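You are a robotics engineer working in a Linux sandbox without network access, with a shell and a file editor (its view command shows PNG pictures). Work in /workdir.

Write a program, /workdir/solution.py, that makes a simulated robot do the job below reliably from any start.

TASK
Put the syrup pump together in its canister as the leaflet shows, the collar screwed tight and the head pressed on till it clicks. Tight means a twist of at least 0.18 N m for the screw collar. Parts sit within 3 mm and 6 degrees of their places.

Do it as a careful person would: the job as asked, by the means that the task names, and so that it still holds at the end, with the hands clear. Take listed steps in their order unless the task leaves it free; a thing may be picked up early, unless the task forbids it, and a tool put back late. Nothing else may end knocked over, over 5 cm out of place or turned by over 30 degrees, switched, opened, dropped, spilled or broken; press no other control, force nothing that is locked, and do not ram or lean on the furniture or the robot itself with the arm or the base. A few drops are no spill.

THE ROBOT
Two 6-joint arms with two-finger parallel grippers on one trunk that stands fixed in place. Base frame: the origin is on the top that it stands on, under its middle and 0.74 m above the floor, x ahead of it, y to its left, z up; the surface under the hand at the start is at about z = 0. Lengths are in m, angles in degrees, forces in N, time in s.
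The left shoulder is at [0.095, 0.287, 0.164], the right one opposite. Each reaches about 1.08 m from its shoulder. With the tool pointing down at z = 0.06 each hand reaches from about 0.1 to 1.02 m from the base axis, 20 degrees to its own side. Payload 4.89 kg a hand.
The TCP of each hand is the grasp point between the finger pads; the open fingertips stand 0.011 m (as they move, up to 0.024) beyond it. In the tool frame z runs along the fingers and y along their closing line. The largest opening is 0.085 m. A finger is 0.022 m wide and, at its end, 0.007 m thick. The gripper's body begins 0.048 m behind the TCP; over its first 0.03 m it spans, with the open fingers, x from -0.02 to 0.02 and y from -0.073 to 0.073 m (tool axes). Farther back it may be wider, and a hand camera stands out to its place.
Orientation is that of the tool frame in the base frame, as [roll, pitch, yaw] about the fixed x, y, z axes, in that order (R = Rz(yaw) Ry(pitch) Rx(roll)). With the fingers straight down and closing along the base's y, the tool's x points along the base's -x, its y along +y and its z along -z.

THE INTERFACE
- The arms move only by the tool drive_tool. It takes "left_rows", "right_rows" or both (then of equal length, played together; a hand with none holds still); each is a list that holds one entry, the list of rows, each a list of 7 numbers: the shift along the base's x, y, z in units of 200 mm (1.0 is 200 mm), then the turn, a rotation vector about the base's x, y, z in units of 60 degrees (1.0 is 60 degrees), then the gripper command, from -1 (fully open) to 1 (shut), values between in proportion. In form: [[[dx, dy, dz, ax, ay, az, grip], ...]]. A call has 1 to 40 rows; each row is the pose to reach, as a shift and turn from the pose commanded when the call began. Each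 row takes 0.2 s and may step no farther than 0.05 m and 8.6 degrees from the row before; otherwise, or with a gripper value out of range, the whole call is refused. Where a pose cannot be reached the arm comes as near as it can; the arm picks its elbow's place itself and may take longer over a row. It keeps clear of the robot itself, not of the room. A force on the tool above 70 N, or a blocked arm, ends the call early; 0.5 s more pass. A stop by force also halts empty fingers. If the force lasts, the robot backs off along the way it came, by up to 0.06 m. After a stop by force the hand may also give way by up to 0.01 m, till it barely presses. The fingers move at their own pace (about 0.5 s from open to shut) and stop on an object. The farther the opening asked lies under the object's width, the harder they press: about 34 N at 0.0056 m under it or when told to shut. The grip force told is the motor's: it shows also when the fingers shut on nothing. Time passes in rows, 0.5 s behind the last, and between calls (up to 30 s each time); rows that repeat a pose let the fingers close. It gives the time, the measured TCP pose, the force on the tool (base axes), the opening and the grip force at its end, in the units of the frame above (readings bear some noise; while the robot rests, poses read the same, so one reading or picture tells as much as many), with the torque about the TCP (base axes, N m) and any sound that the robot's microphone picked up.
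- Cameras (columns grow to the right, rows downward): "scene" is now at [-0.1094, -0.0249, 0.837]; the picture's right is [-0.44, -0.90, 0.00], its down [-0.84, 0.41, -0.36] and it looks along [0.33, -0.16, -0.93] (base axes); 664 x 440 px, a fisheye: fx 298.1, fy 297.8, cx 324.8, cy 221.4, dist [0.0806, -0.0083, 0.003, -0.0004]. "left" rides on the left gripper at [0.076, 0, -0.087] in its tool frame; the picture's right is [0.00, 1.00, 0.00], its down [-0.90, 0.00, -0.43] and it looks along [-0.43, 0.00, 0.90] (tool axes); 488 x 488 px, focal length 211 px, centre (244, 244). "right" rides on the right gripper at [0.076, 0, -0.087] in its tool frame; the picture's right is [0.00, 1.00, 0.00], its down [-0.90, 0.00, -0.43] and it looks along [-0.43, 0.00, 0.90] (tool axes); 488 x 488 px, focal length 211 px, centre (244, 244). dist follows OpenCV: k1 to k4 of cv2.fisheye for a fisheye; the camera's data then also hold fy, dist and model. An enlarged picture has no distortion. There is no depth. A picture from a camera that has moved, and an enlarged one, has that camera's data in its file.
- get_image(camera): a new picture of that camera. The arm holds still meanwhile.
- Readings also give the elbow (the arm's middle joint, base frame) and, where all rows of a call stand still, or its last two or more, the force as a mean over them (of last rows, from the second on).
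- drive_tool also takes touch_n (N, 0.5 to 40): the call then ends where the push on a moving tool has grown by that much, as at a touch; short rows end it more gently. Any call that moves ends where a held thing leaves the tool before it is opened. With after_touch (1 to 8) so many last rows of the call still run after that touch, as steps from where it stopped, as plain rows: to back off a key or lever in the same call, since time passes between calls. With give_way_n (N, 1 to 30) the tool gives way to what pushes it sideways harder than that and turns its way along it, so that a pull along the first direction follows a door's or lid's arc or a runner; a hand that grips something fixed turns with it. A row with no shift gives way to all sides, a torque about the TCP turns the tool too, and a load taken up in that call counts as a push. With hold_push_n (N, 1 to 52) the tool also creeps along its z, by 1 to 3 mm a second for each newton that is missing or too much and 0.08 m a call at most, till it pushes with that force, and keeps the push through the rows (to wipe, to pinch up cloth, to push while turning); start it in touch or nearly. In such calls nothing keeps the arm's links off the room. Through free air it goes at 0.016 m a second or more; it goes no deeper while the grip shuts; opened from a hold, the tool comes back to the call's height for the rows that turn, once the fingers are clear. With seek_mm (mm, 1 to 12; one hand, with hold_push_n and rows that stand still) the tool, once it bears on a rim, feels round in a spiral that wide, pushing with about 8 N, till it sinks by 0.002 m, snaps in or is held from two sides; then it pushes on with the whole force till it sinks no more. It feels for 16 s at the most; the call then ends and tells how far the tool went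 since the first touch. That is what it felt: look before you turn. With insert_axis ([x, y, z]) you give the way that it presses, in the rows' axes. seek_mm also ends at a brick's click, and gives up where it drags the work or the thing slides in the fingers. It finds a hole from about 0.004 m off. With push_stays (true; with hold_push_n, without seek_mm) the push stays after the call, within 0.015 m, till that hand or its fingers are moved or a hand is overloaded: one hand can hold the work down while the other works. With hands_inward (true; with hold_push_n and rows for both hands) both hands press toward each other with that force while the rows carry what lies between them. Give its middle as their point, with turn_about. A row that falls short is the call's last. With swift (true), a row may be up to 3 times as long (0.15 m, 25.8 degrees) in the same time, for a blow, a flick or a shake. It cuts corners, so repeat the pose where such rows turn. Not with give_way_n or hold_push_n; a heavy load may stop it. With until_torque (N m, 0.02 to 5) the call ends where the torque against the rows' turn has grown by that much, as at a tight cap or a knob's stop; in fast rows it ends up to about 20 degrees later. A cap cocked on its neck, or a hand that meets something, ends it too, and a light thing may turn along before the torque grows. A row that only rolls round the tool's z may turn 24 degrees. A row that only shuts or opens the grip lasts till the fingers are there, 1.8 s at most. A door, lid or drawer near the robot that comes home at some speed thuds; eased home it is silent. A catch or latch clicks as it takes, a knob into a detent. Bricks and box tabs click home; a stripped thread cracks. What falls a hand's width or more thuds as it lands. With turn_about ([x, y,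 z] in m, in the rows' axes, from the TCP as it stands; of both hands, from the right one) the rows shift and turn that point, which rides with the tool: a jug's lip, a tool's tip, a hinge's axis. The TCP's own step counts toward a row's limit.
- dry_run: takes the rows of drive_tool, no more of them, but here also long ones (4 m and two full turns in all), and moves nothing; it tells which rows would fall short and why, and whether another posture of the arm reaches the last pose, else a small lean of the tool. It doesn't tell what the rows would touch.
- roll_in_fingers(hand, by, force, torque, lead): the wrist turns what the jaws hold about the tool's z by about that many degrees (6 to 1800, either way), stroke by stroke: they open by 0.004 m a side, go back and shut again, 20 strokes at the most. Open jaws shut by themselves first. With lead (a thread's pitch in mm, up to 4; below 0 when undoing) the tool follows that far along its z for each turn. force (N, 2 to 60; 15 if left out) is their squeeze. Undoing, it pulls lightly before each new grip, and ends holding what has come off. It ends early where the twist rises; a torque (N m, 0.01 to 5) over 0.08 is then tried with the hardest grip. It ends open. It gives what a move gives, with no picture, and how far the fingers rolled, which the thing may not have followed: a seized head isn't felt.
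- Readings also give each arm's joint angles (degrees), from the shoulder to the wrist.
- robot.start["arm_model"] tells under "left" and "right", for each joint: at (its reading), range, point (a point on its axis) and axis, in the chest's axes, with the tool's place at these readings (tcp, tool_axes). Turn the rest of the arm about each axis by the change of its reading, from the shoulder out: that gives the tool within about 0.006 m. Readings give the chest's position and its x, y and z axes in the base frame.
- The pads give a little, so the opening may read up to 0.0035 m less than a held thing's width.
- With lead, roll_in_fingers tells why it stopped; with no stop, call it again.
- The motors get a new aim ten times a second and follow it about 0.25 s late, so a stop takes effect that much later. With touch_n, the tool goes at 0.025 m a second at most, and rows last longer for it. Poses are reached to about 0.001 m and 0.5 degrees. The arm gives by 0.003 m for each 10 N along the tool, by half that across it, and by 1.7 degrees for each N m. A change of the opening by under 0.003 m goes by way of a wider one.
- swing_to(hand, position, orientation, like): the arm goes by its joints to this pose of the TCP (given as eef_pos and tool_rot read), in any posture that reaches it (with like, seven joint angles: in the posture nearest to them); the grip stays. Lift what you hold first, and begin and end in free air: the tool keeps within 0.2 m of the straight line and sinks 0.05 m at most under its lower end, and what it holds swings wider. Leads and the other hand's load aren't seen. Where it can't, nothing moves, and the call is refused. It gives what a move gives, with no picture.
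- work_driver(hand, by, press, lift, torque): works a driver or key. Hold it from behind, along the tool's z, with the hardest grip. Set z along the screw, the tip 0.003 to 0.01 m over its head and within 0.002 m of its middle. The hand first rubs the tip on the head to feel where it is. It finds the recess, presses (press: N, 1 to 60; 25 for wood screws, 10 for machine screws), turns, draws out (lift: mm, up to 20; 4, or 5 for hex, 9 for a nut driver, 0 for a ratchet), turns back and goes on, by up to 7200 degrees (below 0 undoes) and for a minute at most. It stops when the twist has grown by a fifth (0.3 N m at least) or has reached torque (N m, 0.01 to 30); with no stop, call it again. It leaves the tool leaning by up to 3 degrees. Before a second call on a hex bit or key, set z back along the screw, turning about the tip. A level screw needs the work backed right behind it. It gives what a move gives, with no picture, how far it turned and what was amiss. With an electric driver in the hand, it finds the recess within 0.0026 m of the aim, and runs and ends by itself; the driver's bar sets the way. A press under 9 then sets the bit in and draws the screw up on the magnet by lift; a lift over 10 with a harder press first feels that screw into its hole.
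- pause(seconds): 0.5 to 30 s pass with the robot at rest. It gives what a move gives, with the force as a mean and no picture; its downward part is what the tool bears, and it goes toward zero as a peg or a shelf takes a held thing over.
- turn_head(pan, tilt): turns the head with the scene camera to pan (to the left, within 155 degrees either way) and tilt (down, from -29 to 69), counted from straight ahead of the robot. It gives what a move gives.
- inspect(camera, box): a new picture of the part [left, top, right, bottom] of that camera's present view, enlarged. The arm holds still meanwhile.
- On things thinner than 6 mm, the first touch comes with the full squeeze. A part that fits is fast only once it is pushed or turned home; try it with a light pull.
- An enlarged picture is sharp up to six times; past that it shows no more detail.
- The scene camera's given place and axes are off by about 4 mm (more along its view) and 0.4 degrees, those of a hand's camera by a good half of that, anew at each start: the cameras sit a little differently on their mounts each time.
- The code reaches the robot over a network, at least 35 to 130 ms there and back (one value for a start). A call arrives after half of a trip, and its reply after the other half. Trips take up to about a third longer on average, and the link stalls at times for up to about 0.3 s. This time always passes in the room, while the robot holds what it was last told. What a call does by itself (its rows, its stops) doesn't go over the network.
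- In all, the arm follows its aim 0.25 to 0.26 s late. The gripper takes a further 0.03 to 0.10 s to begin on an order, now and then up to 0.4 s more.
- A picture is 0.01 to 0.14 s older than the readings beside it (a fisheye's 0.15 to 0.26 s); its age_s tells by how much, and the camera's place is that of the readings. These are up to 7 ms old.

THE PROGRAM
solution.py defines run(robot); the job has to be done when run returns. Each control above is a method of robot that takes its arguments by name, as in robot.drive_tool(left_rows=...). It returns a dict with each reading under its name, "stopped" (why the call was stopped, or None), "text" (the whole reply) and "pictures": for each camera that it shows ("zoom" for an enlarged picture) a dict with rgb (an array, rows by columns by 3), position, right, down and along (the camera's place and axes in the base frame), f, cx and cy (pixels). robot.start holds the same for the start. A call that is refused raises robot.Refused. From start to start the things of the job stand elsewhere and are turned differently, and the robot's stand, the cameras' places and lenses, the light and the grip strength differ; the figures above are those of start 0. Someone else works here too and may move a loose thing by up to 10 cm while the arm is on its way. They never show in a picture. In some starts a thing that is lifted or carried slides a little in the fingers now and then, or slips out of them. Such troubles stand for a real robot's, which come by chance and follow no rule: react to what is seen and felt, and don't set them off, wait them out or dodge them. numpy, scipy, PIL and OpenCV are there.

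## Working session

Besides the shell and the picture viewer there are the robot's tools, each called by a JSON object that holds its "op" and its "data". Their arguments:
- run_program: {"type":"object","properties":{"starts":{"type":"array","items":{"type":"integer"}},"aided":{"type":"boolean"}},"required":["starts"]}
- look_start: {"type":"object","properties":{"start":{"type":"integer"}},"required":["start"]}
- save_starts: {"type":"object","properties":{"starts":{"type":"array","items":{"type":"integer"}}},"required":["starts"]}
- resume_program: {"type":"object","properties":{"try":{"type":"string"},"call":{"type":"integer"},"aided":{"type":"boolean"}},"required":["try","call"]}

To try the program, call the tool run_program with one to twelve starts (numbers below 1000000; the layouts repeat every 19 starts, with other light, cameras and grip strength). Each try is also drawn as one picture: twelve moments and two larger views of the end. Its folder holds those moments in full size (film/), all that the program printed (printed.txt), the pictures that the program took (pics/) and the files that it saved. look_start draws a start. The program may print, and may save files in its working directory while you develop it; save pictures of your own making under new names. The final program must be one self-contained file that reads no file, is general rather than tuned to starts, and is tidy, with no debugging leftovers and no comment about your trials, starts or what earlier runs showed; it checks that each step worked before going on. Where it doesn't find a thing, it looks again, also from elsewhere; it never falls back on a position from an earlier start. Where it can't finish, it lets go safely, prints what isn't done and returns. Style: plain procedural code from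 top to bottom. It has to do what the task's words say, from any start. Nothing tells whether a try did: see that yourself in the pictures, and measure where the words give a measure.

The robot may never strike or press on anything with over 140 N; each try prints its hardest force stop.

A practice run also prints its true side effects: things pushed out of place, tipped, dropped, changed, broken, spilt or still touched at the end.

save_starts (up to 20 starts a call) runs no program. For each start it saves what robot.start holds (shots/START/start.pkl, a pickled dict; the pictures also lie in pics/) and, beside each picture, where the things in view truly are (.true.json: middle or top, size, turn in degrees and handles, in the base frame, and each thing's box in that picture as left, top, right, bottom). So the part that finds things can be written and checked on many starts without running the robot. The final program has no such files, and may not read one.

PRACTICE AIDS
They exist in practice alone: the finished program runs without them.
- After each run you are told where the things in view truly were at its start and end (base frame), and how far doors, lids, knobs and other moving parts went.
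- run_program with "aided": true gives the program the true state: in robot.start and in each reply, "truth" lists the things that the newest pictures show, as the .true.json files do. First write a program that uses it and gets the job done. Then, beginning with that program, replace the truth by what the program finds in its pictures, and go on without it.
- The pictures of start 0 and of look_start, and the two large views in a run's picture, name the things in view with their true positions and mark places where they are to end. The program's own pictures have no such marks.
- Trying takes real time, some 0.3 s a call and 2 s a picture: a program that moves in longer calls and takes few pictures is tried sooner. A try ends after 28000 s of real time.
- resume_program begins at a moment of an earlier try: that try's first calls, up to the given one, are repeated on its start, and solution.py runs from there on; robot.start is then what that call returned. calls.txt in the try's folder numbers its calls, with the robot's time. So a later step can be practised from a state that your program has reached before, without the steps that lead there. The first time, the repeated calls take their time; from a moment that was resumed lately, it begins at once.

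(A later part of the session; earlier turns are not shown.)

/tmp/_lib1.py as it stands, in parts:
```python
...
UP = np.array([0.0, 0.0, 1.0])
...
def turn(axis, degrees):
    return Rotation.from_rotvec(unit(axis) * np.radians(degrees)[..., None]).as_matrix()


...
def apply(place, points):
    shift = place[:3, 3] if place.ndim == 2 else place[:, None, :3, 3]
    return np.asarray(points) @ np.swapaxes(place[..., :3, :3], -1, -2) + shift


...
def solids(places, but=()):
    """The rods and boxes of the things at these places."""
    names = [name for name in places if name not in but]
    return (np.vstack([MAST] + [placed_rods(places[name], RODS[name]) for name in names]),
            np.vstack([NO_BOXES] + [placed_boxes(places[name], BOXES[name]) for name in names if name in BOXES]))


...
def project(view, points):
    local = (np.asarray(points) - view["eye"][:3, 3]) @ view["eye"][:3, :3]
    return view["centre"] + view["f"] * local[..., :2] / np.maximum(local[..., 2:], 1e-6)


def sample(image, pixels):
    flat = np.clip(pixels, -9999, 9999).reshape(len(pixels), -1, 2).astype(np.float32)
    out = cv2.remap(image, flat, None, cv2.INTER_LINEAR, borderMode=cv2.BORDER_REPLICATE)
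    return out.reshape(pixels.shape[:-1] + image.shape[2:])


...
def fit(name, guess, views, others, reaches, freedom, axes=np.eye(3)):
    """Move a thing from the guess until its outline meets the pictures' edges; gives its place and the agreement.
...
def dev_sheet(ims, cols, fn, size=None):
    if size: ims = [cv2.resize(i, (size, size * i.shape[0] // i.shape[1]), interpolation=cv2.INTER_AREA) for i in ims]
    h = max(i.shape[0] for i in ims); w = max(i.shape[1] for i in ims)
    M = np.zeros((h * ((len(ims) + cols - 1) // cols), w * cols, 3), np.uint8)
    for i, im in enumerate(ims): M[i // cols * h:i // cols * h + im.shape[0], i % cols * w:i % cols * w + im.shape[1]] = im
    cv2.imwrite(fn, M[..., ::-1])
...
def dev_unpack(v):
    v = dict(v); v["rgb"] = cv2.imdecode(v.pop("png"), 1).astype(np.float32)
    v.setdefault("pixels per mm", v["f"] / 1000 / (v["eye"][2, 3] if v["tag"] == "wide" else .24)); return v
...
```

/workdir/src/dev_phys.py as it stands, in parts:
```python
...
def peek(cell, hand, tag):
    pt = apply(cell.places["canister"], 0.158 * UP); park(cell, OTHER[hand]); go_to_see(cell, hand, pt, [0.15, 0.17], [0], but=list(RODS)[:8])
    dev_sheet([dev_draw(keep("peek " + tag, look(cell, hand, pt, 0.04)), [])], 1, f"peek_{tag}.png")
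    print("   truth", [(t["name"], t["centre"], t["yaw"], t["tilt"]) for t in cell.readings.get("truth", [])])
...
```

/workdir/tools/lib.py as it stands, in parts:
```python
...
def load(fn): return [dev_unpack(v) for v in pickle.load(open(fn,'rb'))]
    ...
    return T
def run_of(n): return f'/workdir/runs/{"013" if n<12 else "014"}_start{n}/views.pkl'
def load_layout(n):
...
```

View /workdir/runs/019_start11/film.png

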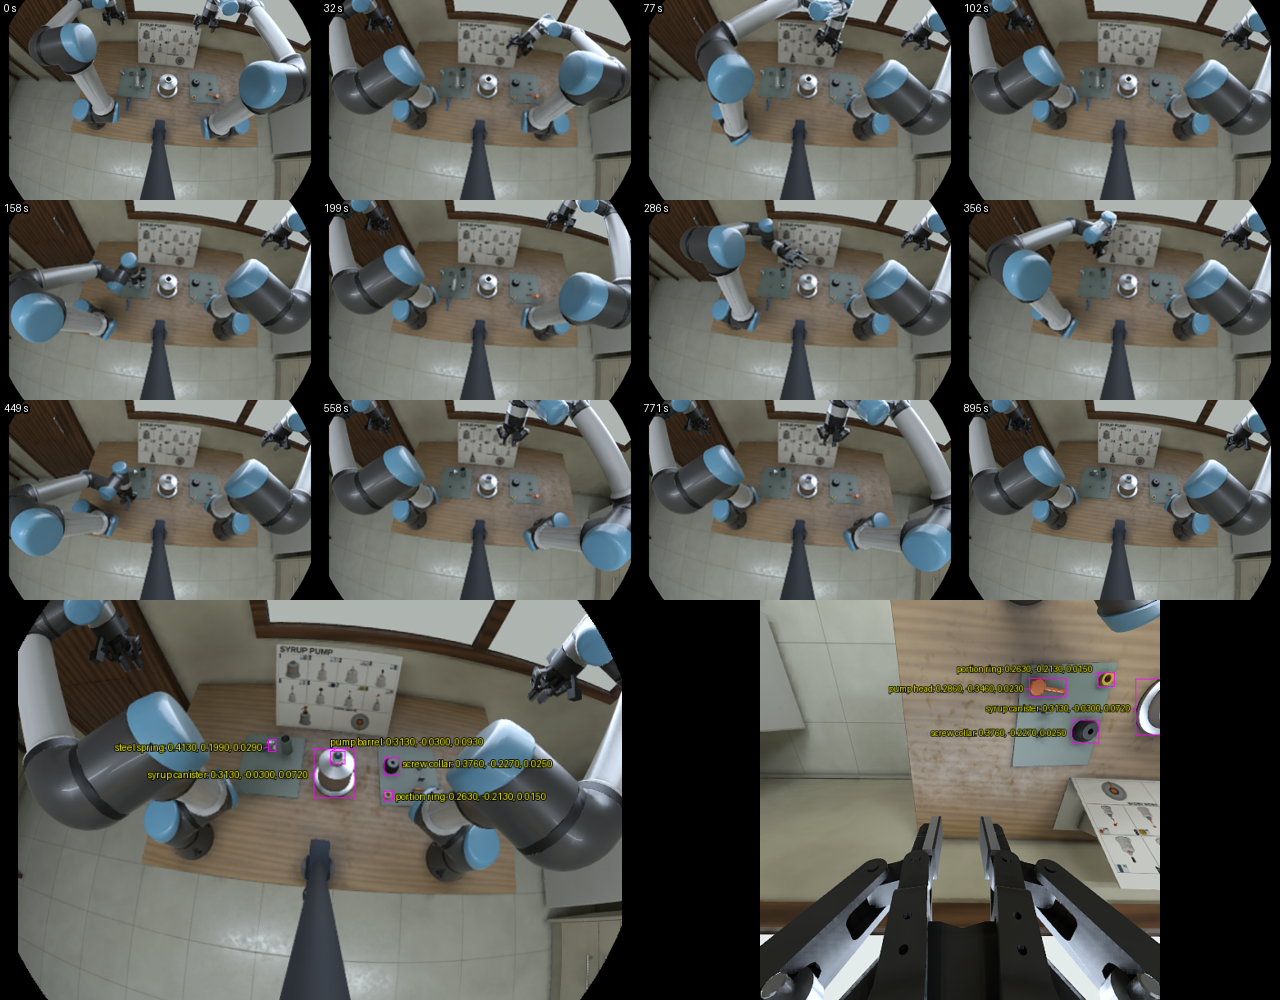

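```bash
cd /workdir && for s in 0 1 15; do echo == $s; grep -E "TROUBLE|!|False|END|home_in|lowered|label" runs/019_start$s/log.txt | cut -c1-200; done; grep -A14 "lowered" runs/019_start15/log.txt | tail -16 | cut -c1-150
```

```text
== 0
 117   183   ! ['lower_in'] ["stopped in row 11 (left hand): the force on the tool changed by as much as was asked; the commanded pose now lies on the row's line, as far along as t"]
 117   183     lowered True [372.2  50.2  61.3] [0.3, 0.6, -0.4]
 126   199     home_in barrel 0.30 at [371.5  49.8  92.2] tilt 0.2 err [-0.5 -0.2 -0.8] ttilt 0
 126   199     home_in barrel 0.29 at [371.6  50.4  92.2] tilt 0.3 err [-0.4  0.4 -0.8] ttilt 0
 160   250     lowered True [371.4  50.9 155.5] [0.5, -0.4, 0.3]
 203   318     lowered True [372.   50.3 130.5] [-0.3, 0.4, 0.3]
 248   382   ! ['lower_in'] ["stopped in row 6 (left hand): the force on the tool changed by as much as was asked; the commanded pose now lies on the row's line, as far along as th"]
 248   382     lowered True [372.8  50.2 134.1] [-0.7, 0.3, 1.5]
 257   399     home_in plunger 0.60 at [371.5  51.5 171.4] tilt 0.4 err [-0.5 -0.5 -0.6] ttilt 0
 257   399     home_in plunger 0.61 at [371.5  51.5 171.4] tilt 0.5 err [-0.5 -0.5 -0.6] ttilt 0
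 299   469   ! ['lower_in'] ["stopped in row 17 (right hand): the force on the tool changed by as much as was asked; the commanded pose now lies on the row's line, as far along as "]
 299   469     lowered True [372.2  49.8 137.1] [0.5, -2.7, -0.1]
 312   560   ! ['tighten_collar'] ['fingers rolled: 898.0', 'strokes: 8', 'stopped: the twist at the wrist rose to the torque asked for']
 318   571     home_in collar 0.51 at [372.7  49.9 144.9] tilt 0.3 err [ 0.7 -0.1 -1.1] ttilt 0
 318   571     home_in collar 0.51 at [372.7  49.9 144.9] tilt 0.3 err [ 0.7 -0.1 -1.1] ttilt 0
 354   635     lowered True [372.7  49.  161.5] [-0.3, 0.0, 2.9]
 363   651     home_in ring 0.63 at [372.6  49.8 168.7] tilt 1.1 err [ 0.6 -0.2 -0.3] ttilt 0
 363   651     home_in ring 0.63 at [372.5  49.8 168.7] tilt 1.0 err [ 0.5 -0.2 -0.3] ttilt 0
 366   658     fit ['check_canister', 'find_label'] canister 0.69 at [372.9  49.7  70.2] tilt 0.0 err [ 0.9 -0.3 -1.8] ttilt 0 dyaw -106.0 moved [ 0.1  0.2 -0.3]
 370   669     fit ['check_canister', 'find_label'] canister 0.71 at [371.7  49.9  70.2] tilt 0.0 err [-0.3 -0.1 -1.8] ttilt 0 dyaw -106.0 moved [-1.2  0.2 -0.3]
 370   669     label at [371.7  49.9  70.5] tilt 0.0 err [-0.3 -0.1 -1.5] ttilt 0 dyaw 0.0
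 406   721   ! ['lower_in'] ["stopped in row 8 (right hand): the force on the tool changed by as much as was asked; the commanded pose now lies on the row's line, as far along as t"]
 406   721     lowered True [371.3  50.7 205.3] [-0.9, 0.1, -1.0]
 414   727   ! ['press'] ['heard: snap']
 423   745     home_in head 0.63 at [365.   78.1 212. ] tilt 0.6 err [-0.   0.1 -1. ] ttilt 1 dyaw -0.1
 423   745     home_in head 0.63 at [365.   78.1 212. ] tilt 0.6 err [-0.   0.1 -1. ] ttilt 1 dyaw -0.2
 424   751 END real 950 cpu 83 MB 657
== 1
 122   191   ! ['lower_in'] ["stopped in row 7 (left hand): the force on the tool changed by as much as was asked; the commanded pose now lies on the row's line, as far along as th"]
 123   210   ! ['lower_in'] ['the left tool went since the first touch: [-0.0011, 0.0006, -0.0002]']
 123   210     lowered True [ 334.3 -100.5   57.6] [1.5, -1.5, 3.1]
 133   230     home_in barrel 0.27 at [333.4 -99.1  92.5] tilt 0.1 err [-0.6 -0.1 -0.5] ttilt 0
 133   230     home_in barrel 0.26 at [333.8 -99.   92.5] tilt 0.3 err [-0.2 -0.  -0.5] ttilt 0
 163   274     lowered True [334.6 -99.7 155.9] [0.0, 0.0, 0.1]
 205   337     lowered True [333.5 -98.8 130.7] [0.8, 0.6, 0.0]
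 267   432   ! ['lower_in'] ["stopped in row 9 (right hand): the force on the tool changed by as much as was asked; the commanded pose now lies on the row's line, as far along as t"]
 267   432     lowered True [333.4 -99.6 133.5] [-0.4, -0.1, 0.2]
 276   449     home_in plunger 0.63 at [ 333.7 -100.   171.1] tilt 0.2 err [ 0.7 -1.  -0.9] ttilt 0
 276   449     home_in plunger 0.63 at [ 333.6 -100.   171.1] tilt 0.3 err [ 0.6 -1.  -0.9] ttilt 0
 311   512   ! ['lower_in'] ["stopped in row 16 (right hand): the force on the tool changed by as much as was asked; the commanded pose now lies on the row's line, as far along as "]
 311   512     lowered True [334.2 -98.  140.8] [0.0, 0.4, 0.2]
 322   604   ! ['tighten_collar'] ['fingers rolled: 898.0', 'strokes: 8', 'stopped: the twist at the wrist rose to the torque asked for']
 329   617     home_in collar 0.55 at [ 333.4 -100.1  145. ] tilt 1.0 err [ 0.4 -1.1 -1. ] ttilt 0
 329   617     home_in collar 0.55 at [ 333.4 -100.1  145. ] tilt 1.0 err [ 0.4 -1.1 -1. ] ttilt 0
 365   686     lowered True [ 332.4 -100.9  161.9] [0.3, 1.0, 0.4]
 375   704     home_in ring 0.72 at [ 333.  -100.4  168.6] tilt 0.7 err [-0.  -0.4 -0.4] ttilt 0
 375   704     home_in ring 0.72 at [ 333.  -100.4  168.6] tilt 0.8 err [-0.  -0.4 -0.4] ttilt 0
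 379   718     fit ['check_canister', 'find_label'] canister 0.73 at [332.1 -99.8  70.3] tilt 0.0 err [-0.9 -0.8 -1.7] ttilt 0 dyaw 39.0 moved [-1.  -0.1 -0.2]
 383   732     fit ['check_canister', 'find_label'] canister 0.68 at [ 333.1 -100.1   70.3] tilt 0.0 err [ 0.1 -1.1 -1.7] ttilt 0 dyaw 39.0 moved [ 1.  -0.3 -0.2]
 383   732     label at [ 333.2 -100.1   70.5] tilt 0.0 err [ 0.2 -1.1 -1.5] ttilt 0 dyaw -0.0
 413   777   ! ['lower_in'] ["stopped in row 8 (right hand): the force on the tool changed by as much as was asked; the commanded pose now lies on the row's line, as far along as t"]
 413   777     lowered True [333.3 -99.4 205. ] [-0.1, 0.1, -0.1]
 421   783   ! ['press'] ['heard: snap']
 430   801     home_in head 0.69 at [ 355.9 -118.4  211.4] tilt 2.4 err [ 0.9 -1.4 -0.6] ttilt 1 dyaw 0.1
 430   801     home_in head 0.69 at [ 355.9 -118.4  211.4] tilt 2.5 err [ 0.9 -1.4 -0.6] ttilt 1 dyaw 0.0
 432   811 END real 1005 cpu 89 MB 659
== 15
 128   229     lowered True [293.1 -75.7  57.8] [0.8, -0.1, 0.6]
 137   246     home_in barrel 0.26 at [293.7 -75.5  92.4] tilt 0.1 err [ 0.7  0.5 -0.6] ttilt 0
 137   246     home_in barrel 0.27 at [293.2 -75.1  92.4] tilt 0.7 err [ 0.2  0.9 -0.6] ttilt 0
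 168   300     lowered True [295.  -75.9 154. ] [-0.3, 0.6, -0.1]
 207   368     lowered True [292.8 -74.6 134.1] [-0.4, -0.2, -1.3]
 252   433   ! ['lower_in'] ["stopped in row 8 (left hand): the force on the tool changed by as much as was asked; the commanded pose now lies on the row's line, as far along as th"]
 252   433     lowered True [294.7 -75.3 133.1] [0.0, 0.4, 0.9]
 260   448     home_in plunger 0.71 at [294.  -75.5 171.6] tilt 0.4 err [-0.  -0.5 -0.4] ttilt 0
 260   448     home_in plunger 0.70 at [294.  -75.5 171.6] tilt 0.4 err [-0.  -0.5 -0.4] ttilt 0
 295   511   ! ['lower_in'] ["stopped in row 15 (right hand): the force on the tool changed by as much as was asked; the commanded pose now lies on the row's line, as far along as "]
 295   511     lowered True [294.9 -74.3 141. ] [-0.3, -0.4, 0.3]
 307   607   ! ['tighten_collar'] ['fingers rolled: 898.0', 'strokes: 8', 'stopped: the twist at the wrist rose to the torque asked for']
 314   619     home_in collar 0.56 at [293.5 -75.3 145.1] tilt 0.4 err [ 0.5 -0.3 -0.9] ttilt 0
 314   619     home_in collar 0.56 at [293.5 -75.3 145.1] tilt 0.4 err [ 0.5 -0.3 -0.9] ttilt 0
 351   688     lowered True [293.7 -76.  161.5] [-1.7, -1.0, 4.2]
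 360   706     home_in ring 0.71 at [293.6 -75.8 168.7] tilt 0.4 err [-0.4  0.2 -0.3] ttilt 0
 360   706     home_in ring 0.71 at [293.6 -75.8 168.7] tilt 0.2 err [-0.4  0.2 -0.3] ttilt 0
 363   717     fit ['check_canister', 'find_label'] canister 0.72 at [293.9 -75.6  70.4] tilt 0.0 err [ 0.9 -0.6 -1.6] ttilt 0 dyaw -96.0 moved [ 0.5  0.3 -0.1]
 366   727     fit ['check_canister', 'find_label'] canister 0.73 at [292.7 -75.3  70.6] tilt 0.0 err [-0.3 -0.3 -1.4] ttilt 0 dyaw -96.0 moved [-1.2  0.3  0.1]
 366   727     label at [292.7 -75.3  70.5] tilt 0.0 err [-0.3 -0.3 -1.5] ttilt 0 dyaw 0.0
 401   786   ! ['lower_in'] ["stopped in row 8 (right hand): the force on the tool changed by as much as was asked; the commanded pose now lies on the row's line, as far along as t"]
 401   786     lowered True [293.4 -76.  205.9] [0.0, -0.4, -0.6]
 409   793   ! ['press'] ['heard: snap']
 418   811     home_in head 0.66 at [291.5 -46.2 213.5] tilt 4.9 err [ 0.5 -0.2 -0.5] ttilt 5 dyaw 0.4
 418   811     home_in head 0.67 at [291.5 -46.2 213.5] tilt 4.9 err [ 0.5 -0.2 -0.5] ttilt 5 dyaw 0.4
 420   820 END real 1068 cpu 90 MB 640
--
 401   786     lowered True [293.4 -76.  205.9] [0.0, -0.4, -0.6]
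 402   787     press [0.2934, -0.0836, 0.2379] [0.1, 0.8, -0.7]
 403   788     press [0.2937, -0.0835, 0.2373] [-0.1, 0.7, 2.8]
 404   789     press [0.2939, -0.0836, 0.237] [0.2, -0.2, 4.4]
 405   790     press [0.2935, -0.0844, 0.2362] [0.2, 1.4, 7.6]
 406   791     press [0.2933, -0.084, 0.2357] [1.0, 1.2, 8.2]
 407   792     press [0.2935, -0.0833, 0.2351] [0.7, 0.0, 10.8]
 408   792     press [0.2939, -0.0831, 0.2343] [1.5, -0.2, 12.3]
 409   793   ! ['press'] ['heard: snap']
 409   793     press [0.2934, -0.0832, 0.232] [0.6, -0.1, 9.3]
 412   799 look_at_pump right head
 418   811     fit ['check_canister', 'look_at_pump'] canister 0.86 at [293.4 -75.5  70.4] tilt 0.0 err [ 0.4 -0.5 -1.6] ttilt 0 dyaw 0.0 moved [ 0.4 
 418   811     home_in head 0.66 at [291.5 -46.2 213.5] tilt 4.9 err [ 0.5 -0.2 -0.5] ttilt 5 dyaw 0.4
 418   811     home_in head 0.67 at [291.5 -46.2 213.5] tilt 4.9 err [ 0.5 -0.2 -0.5] ttilt 5 dyaw 0.4
 418   811 clear_hands
```

```bash
cd /workdir && cat > tools/peek.py <<'EOF'
exec(open('/workdir/tools/lib.py').read())
ims=[]
for fn in sys.argv[1:]:
    for p in pickle.load(open(fn+'/views.pkl','rb')):
        if p['tag'].startswith('in_barrel'):
            v=dev_unpack(p); im=v['rgb'].astype(np.uint8).copy()
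            cv2.putText(im,f"{fn[-10:]} {p['n']} {p['built'][-1]}",(5,30),0,.9,(255,255,0),2); ims.append(im)
dev_sheet(ims,4,'/tmp/peek.png',330)
EOF
python3 tools/peek.py runs/015_start10 runs/019_start*
```

```text
(no output)
```

View /tmp/peek.png

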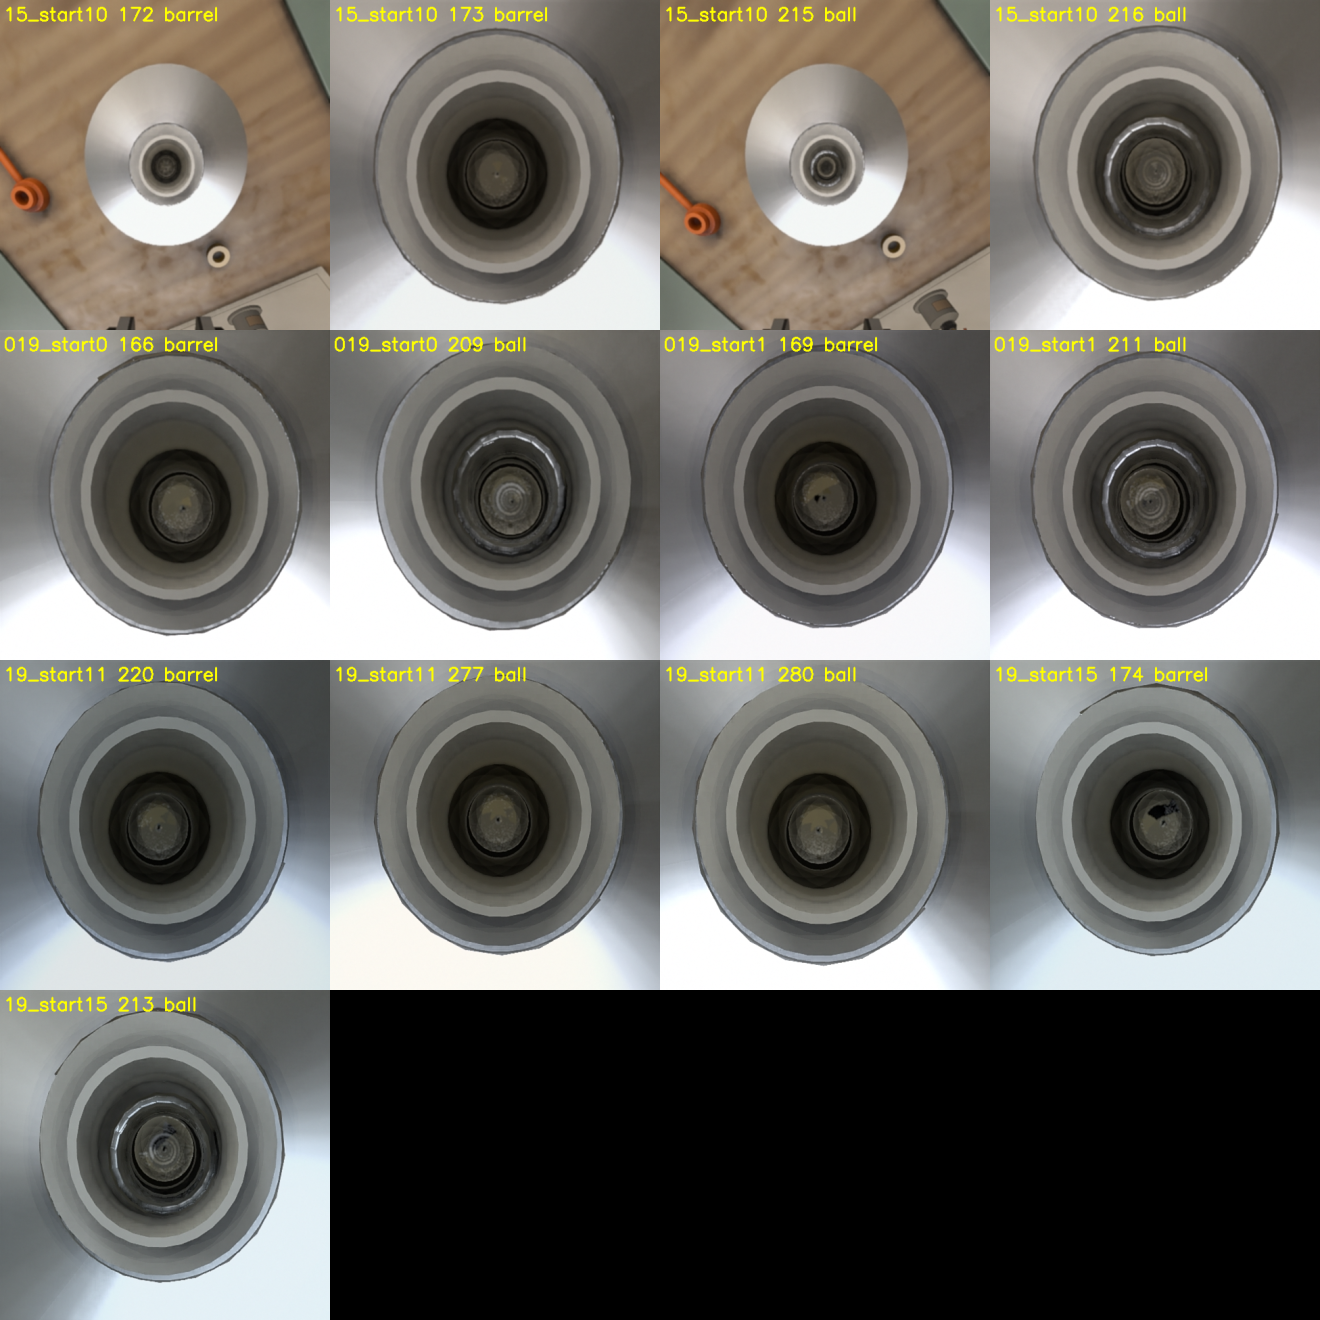

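```bash
cd /workdir && grep -A22 "pick_up head" runs/019_start15/log.txt | cut -c1-200; grep -A30 "pick_up head" runs/019_start1/log.txt | cut -c1-200 | grep -E "plan|press|measure"; grep -A30 "pick_up head" runs/019_start0/log.txt | cut -c1-200 | grep -E "plan|press|measure"
cat > tools/show.py <<'EOF'
exec(open('/workdir/tools/lib.py').read())
# show.py rundir n0 n1 [size cols]
ims=[]; a,b=int(sys.argv[2]),int(sys.argv[3])
for p in pickle.load(open(sys.argv[1]+'/views.pkl','rb')):
    if a<=p['n']<=b:
        v=dev_unpack(p); im=v['rgb'].astype(np.uint8).copy()
        cv2.putText(im,f"{p['n']} {p['camera']} {p['tag'][:22]}",(5,24),0,.7,(255,255,0),2); ims.append(im)
dev_sheet(ims,int(sys.argv[5]) if len(sys.argv)>5 else 3,'/tmp/show.png',int(sys.argv[4]) if len(sys.argv)>4 else 420)
EOF
python3 tools/show.py runs/019_start15 390 420
```

```text
 366   727 pick_up head
 366   727     plan right 30 1.0
 371   739     find_at ['locate'] head 0.82 at [ 169.  -327.4   12.9] tilt 3.7 err [ 1.  -0.4 -0.1] ttilt 4 dyaw -0.1
 371   739     find_between ['locate'] head 0.83 at [ 169.  -327.4   12.9] tilt 3.7 err [ 1.  -0.4 -0.1] ttilt 4 dyaw -0.1
 372   739     plan right -30 1.0
 375   746     find_at ['take_hold'] head 0.70 at [ 168.8 -326.7   13. ] tilt 4.9 err [ 0.8  0.3 -0. ] ttilt 4 dyaw -0.3
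 381   755     shut 0.0357 32.8 [0.1, -0.6, -0.7]
 383   760 put_in
 388   773     fit ['check_canister', 'lower_in'] canister 0.62 at [293.  -75.4  71.4] tilt 0.0 err [-0.  -0.4 -0.6] ttilt 0 dyaw -0.0 moved [ 0.2 -0.   0.9]
 390   773     fit ['lower_in', 'put_in'] plunger 0.54 at [293.  -75.5 171.4] tilt 0.2 err [ 0.   0.5 -0.6] ttilt 0 moved [-0.1 -0.1  0.4]
 392   773     fit ['measure_load', 'lower_in'] head 0.42 at [289.5 -46.1 255.5] tilt 0.3 err [ 0.5 -0.1 -0.5] ttilt 5 dyaw 0.7 moved [-0.5  0.1  0.4]
 392   773     fit ['measure_load', 'lower_in'] head 0.44 at [290.  -45.2 256.5] tilt 1.7 err [1.  0.8 0.5] ttilt 5 dyaw 1.0 moved [-0.1  0.1  0. ]
 392   773     fit ['measure_load', 'lower_in'] head 0.43 at [290.  -45.2 256.5] tilt 1.7 err [1.  0.8 0.5] ttilt 5 dyaw 1.0 moved [-0.   0.1  0. ]
 401   786   ! ['lower_in'] ["stopped in row 8 (right hand): the force on the tool changed by as much as was asked; the commanded pose now lies on the row's line, as far along as t"]
 401   786     lowered True [293.4 -76.  205.9] [0.0, -0.4, -0.6]
 402   787     press [0.2934, -0.0836, 0.2379] [0.1, 0.8, -0.7]
 403   788     press [0.2937, -0.0835, 0.2373] [-0.1, 0.7, 2.8]
 404   789     press [0.2939, -0.0836, 0.237] [0.2, -0.2, 4.4]
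 405   790     press [0.2935, -0.0844, 0.2362] [0.2, 1.4, 7.6]
 406   791     press [0.2933, -0.084, 0.2357] [1.0, 1.2, 8.2]
 407   792     press [0.2935, -0.0833, 0.2351] [0.7, 0.0, 10.8]
 408   792     press [0.2939, -0.0831, 0.2343] [1.5, -0.2, 12.3]
 409   793   ! ['press'] ['heard: snap']
 383   732     plan right 0 0.0
 388   738     plan right 0 0.0
 410   770     fit ['measure_load', 'lower_in'] head 0.49 at [ 356.8 -119.5  253.7] tilt 0.0 err [-0.2 -0.5 -1.3] ttilt 2 dyaw 0.6 moved [ 0.5 -1.1 -0.4]
 410   770     fit ['measure_load', 'lower_in'] head 0.60 at [ 356.9 -120.   254.8] tilt 2.3 err [-0.1 -1.  -0.2] ttilt 2 dyaw -0.2 moved [-0. -0. -0.]
 410   770     fit ['measure_load', 'lower_in'] head 0.58 at [ 356.9 -120.1  254.8] tilt 2.4 err [-0.1 -1.1 -0.2] ttilt 2 dyaw 0.1 moved [ 0.   0.1 -0. ]
 414   778     press [0.3322, -0.098, 0.2402] [0.5, 0.2, 0.6]
 415   779     press [0.3322, -0.0981, 0.2401] [0.2, 0.5, 1.7]
 416   779     press [0.3323, -0.0979, 0.2394] [0.7, -0.4, 3.8]
 417   780     press [0.3318, -0.0988, 0.2382] [1.0, -0.3, 7.4]
 418   781     press [0.3315, -0.0981, 0.2376] [0.5, -0.4, 7.8]
 419   782     press [0.3314, -0.0977, 0.2368] [-0.3, -0.7, 10.9]
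 420   782     press [0.3317, -0.0976, 0.2349] [-0.6, -0.8, 8.8]
 421   783   ! ['press'] ['heard: snap']
 421   783     press [0.3323, -0.0983, 0.2327] [-0.8, -0.4, 8.9]
 370   669     plan right 0 0.0
 376   681     plan right 0 0.0
 400   712     fit ['measure_load', 'lower_in'] head 0.40 at [365.8  77.4 252.6] tilt 0.2 err [ 1.8  0.4 -0.4] ttilt 1 dyaw -4.2 moved [-0.9  0.1 -0.1]
 400   712     fit ['measure_load', 'lower_in'] head 0.42 at [364.5  78.  251.3] tilt 5.1 err [ 0.5  1.  -1.7] ttilt 1 dyaw -2.2 moved [ 0.1 -0.4 -0.2]
 400   712     fit ['measure_load', 'lower_in'] head 0.51 at [363.1  77.4 253.3] tilt 0.6 err [-0.9  0.4  0.3] ttilt 1 dyaw -0.5 moved [ 0.3 -0.8  0. ]
 407   722     press [0.3733, 0.0501, 0.2387] [-0.2, 0.2, -0.5]
 408   722     press [0.3734, 0.0502, 0.2384] [-0.6, -0.9, 2.1]
 409   723     press [0.3726, 0.0507, 0.2383] [1.0, -0.8, 4.0]
 410   724     press [0.373, 0.0503, 0.2377] [0.3, -0.2, 6.2]
 411   724     press [0.3735, 0.0503, 0.2369] [-0.1, 0.1, 7.9]
 412   725     press [0.374, 0.0507, 0.2365] [0.3, -0.4, 9.4]
 413   726     press [0.3745, 0.0508, 0.2342] [-0.3, -0.2, 9.1]
 414   727   ! ['press'] ['heard: snap']
 414   727     press [0.374, 0.0499, 0.2332] [-0.3, -0.4, 8.8]
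```

View /tmp/show.png

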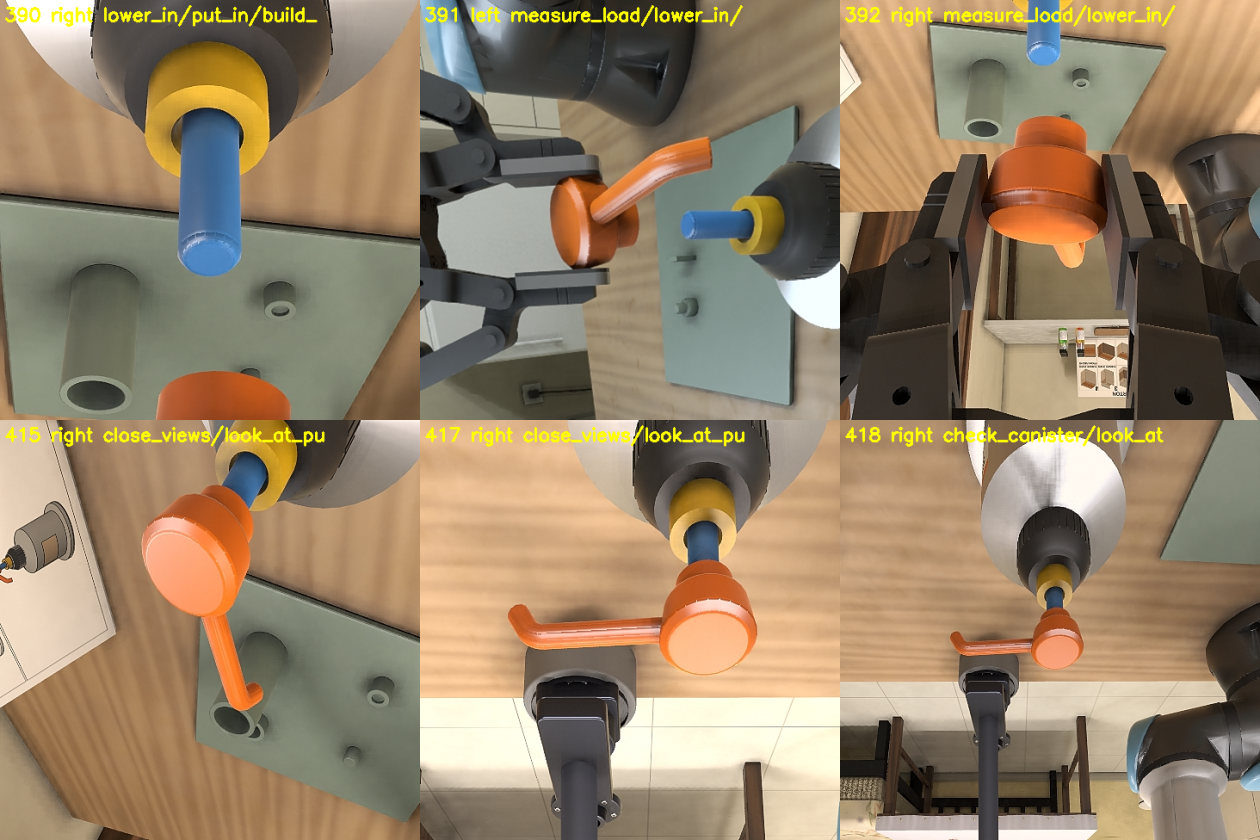

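```bash
cd /workdir && cat > tools/peek2.py <<'EOF'
exec(open('/workdir/tools/lib.py').read())
np.set_printoptions(precision=2)
def rings(view, barrel, height, radii):
    out = turn(UP, np.arange(0, 360, 5))[:, :, 0]
    pts = apply(barrel, height*UP) + radii[:, None, None]*out
    return sample(view["rgb"].mean(-1), project(view, pts)) + 5
for fn in sys.argv[1:]:
    for p in pickle.load(open(fn+'/views.pkl','rb')):
        if p['tag'].startswith('in_barrel'):
            v=dev_unpack(p)
            if v['f']<1000: continue
            b0=p['places']['barrel']
            b,ag=fit('barrel',b0,[v],solids({'canister':p['places']['canister']}),[.002,.001,.001],[.002,.002,.0005,.01,.01,.01])
            centre=np.median(rings(v,b,.06,np.linspace(.001,.004,6))); floor=np.median(rings(v,b,.064,np.linspace(.009,.0115,6)))
            coil=rings(v,b,.106,np.linspace(.0075,.0115,17))
            ridge=(np.maximum.accumulate(coil,0)/coil).max(0)
            print(fn[-10:],p['n'],p['built'][-1],f"ag {ag:.2f}",(b-b0)[:3,3]*1000,f"ball {centre/floor:.2f} ({centre:.0f}/{floor:.0f}) ridge",np.percentile(ridge,[25,50,75]))
EOF
python3 tools/peek2.py runs/015_start10 runs/019_start*
```

```text
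15_start10 173 barrel ag 0.54 [ 0.19 -0.18  0.07] ball 3.31 (73/22) ridge [1.18 1.24 1.38]
15_start10 216 ball ag 0.53 [0.54 0.02 0.11] ball 1.26 (76/61) ridge [1.68 2.32 3.05]
019_start0 166 barrel ag 0.49 [ 0.05  0.38 -0.08] ball 3.09 (81/26) ridge [1.16 1.23 1.4 ]
019_start0 209 ball ag 0.40 [ 0.67 -0.17 -0.05] ball 1.53 (79/52) ridge [1.85 2.61 3.35]
019_start1 169 barrel ag 0.47 [ 0.1  -0.17 -0.03] ball 3.22 (65/20) ridge [1.22 1.3  1.44]
019_start1 211 ball ag 0.48 [ 0.08 -0.2  -0.03] ball 1.33 (73/55) ridge [2.04 2.88 4.  ]
19_start11 220 barrel ag 0.57 [-0.79 -0.04 -0.24] ball 3.27 (65/20) ridge [1.25 1.32 1.48]
19_start11 277 ball ag 0.38 [ 0.66 -0.07 -0.  ] ball 3.01 (70/23) ridge [1.13 1.32 1.76]
19_start11 280 ball ag 0.57 [-0.76  0.   -0.29] ball 3.24 (81/25) ridge [1.22 1.34 1.5 ]
19_start15 174 barrel ag 0.55 [-0.84  0.05 -0.14] ball 3.64 (76/21) ridge [1.23 1.3  1.53]
19_start15 213 ball ag 0.41 [ 0.73  0.04 -0.08] ball 1.32 (75/56) ridge [1.94 2.4  3.64]
```

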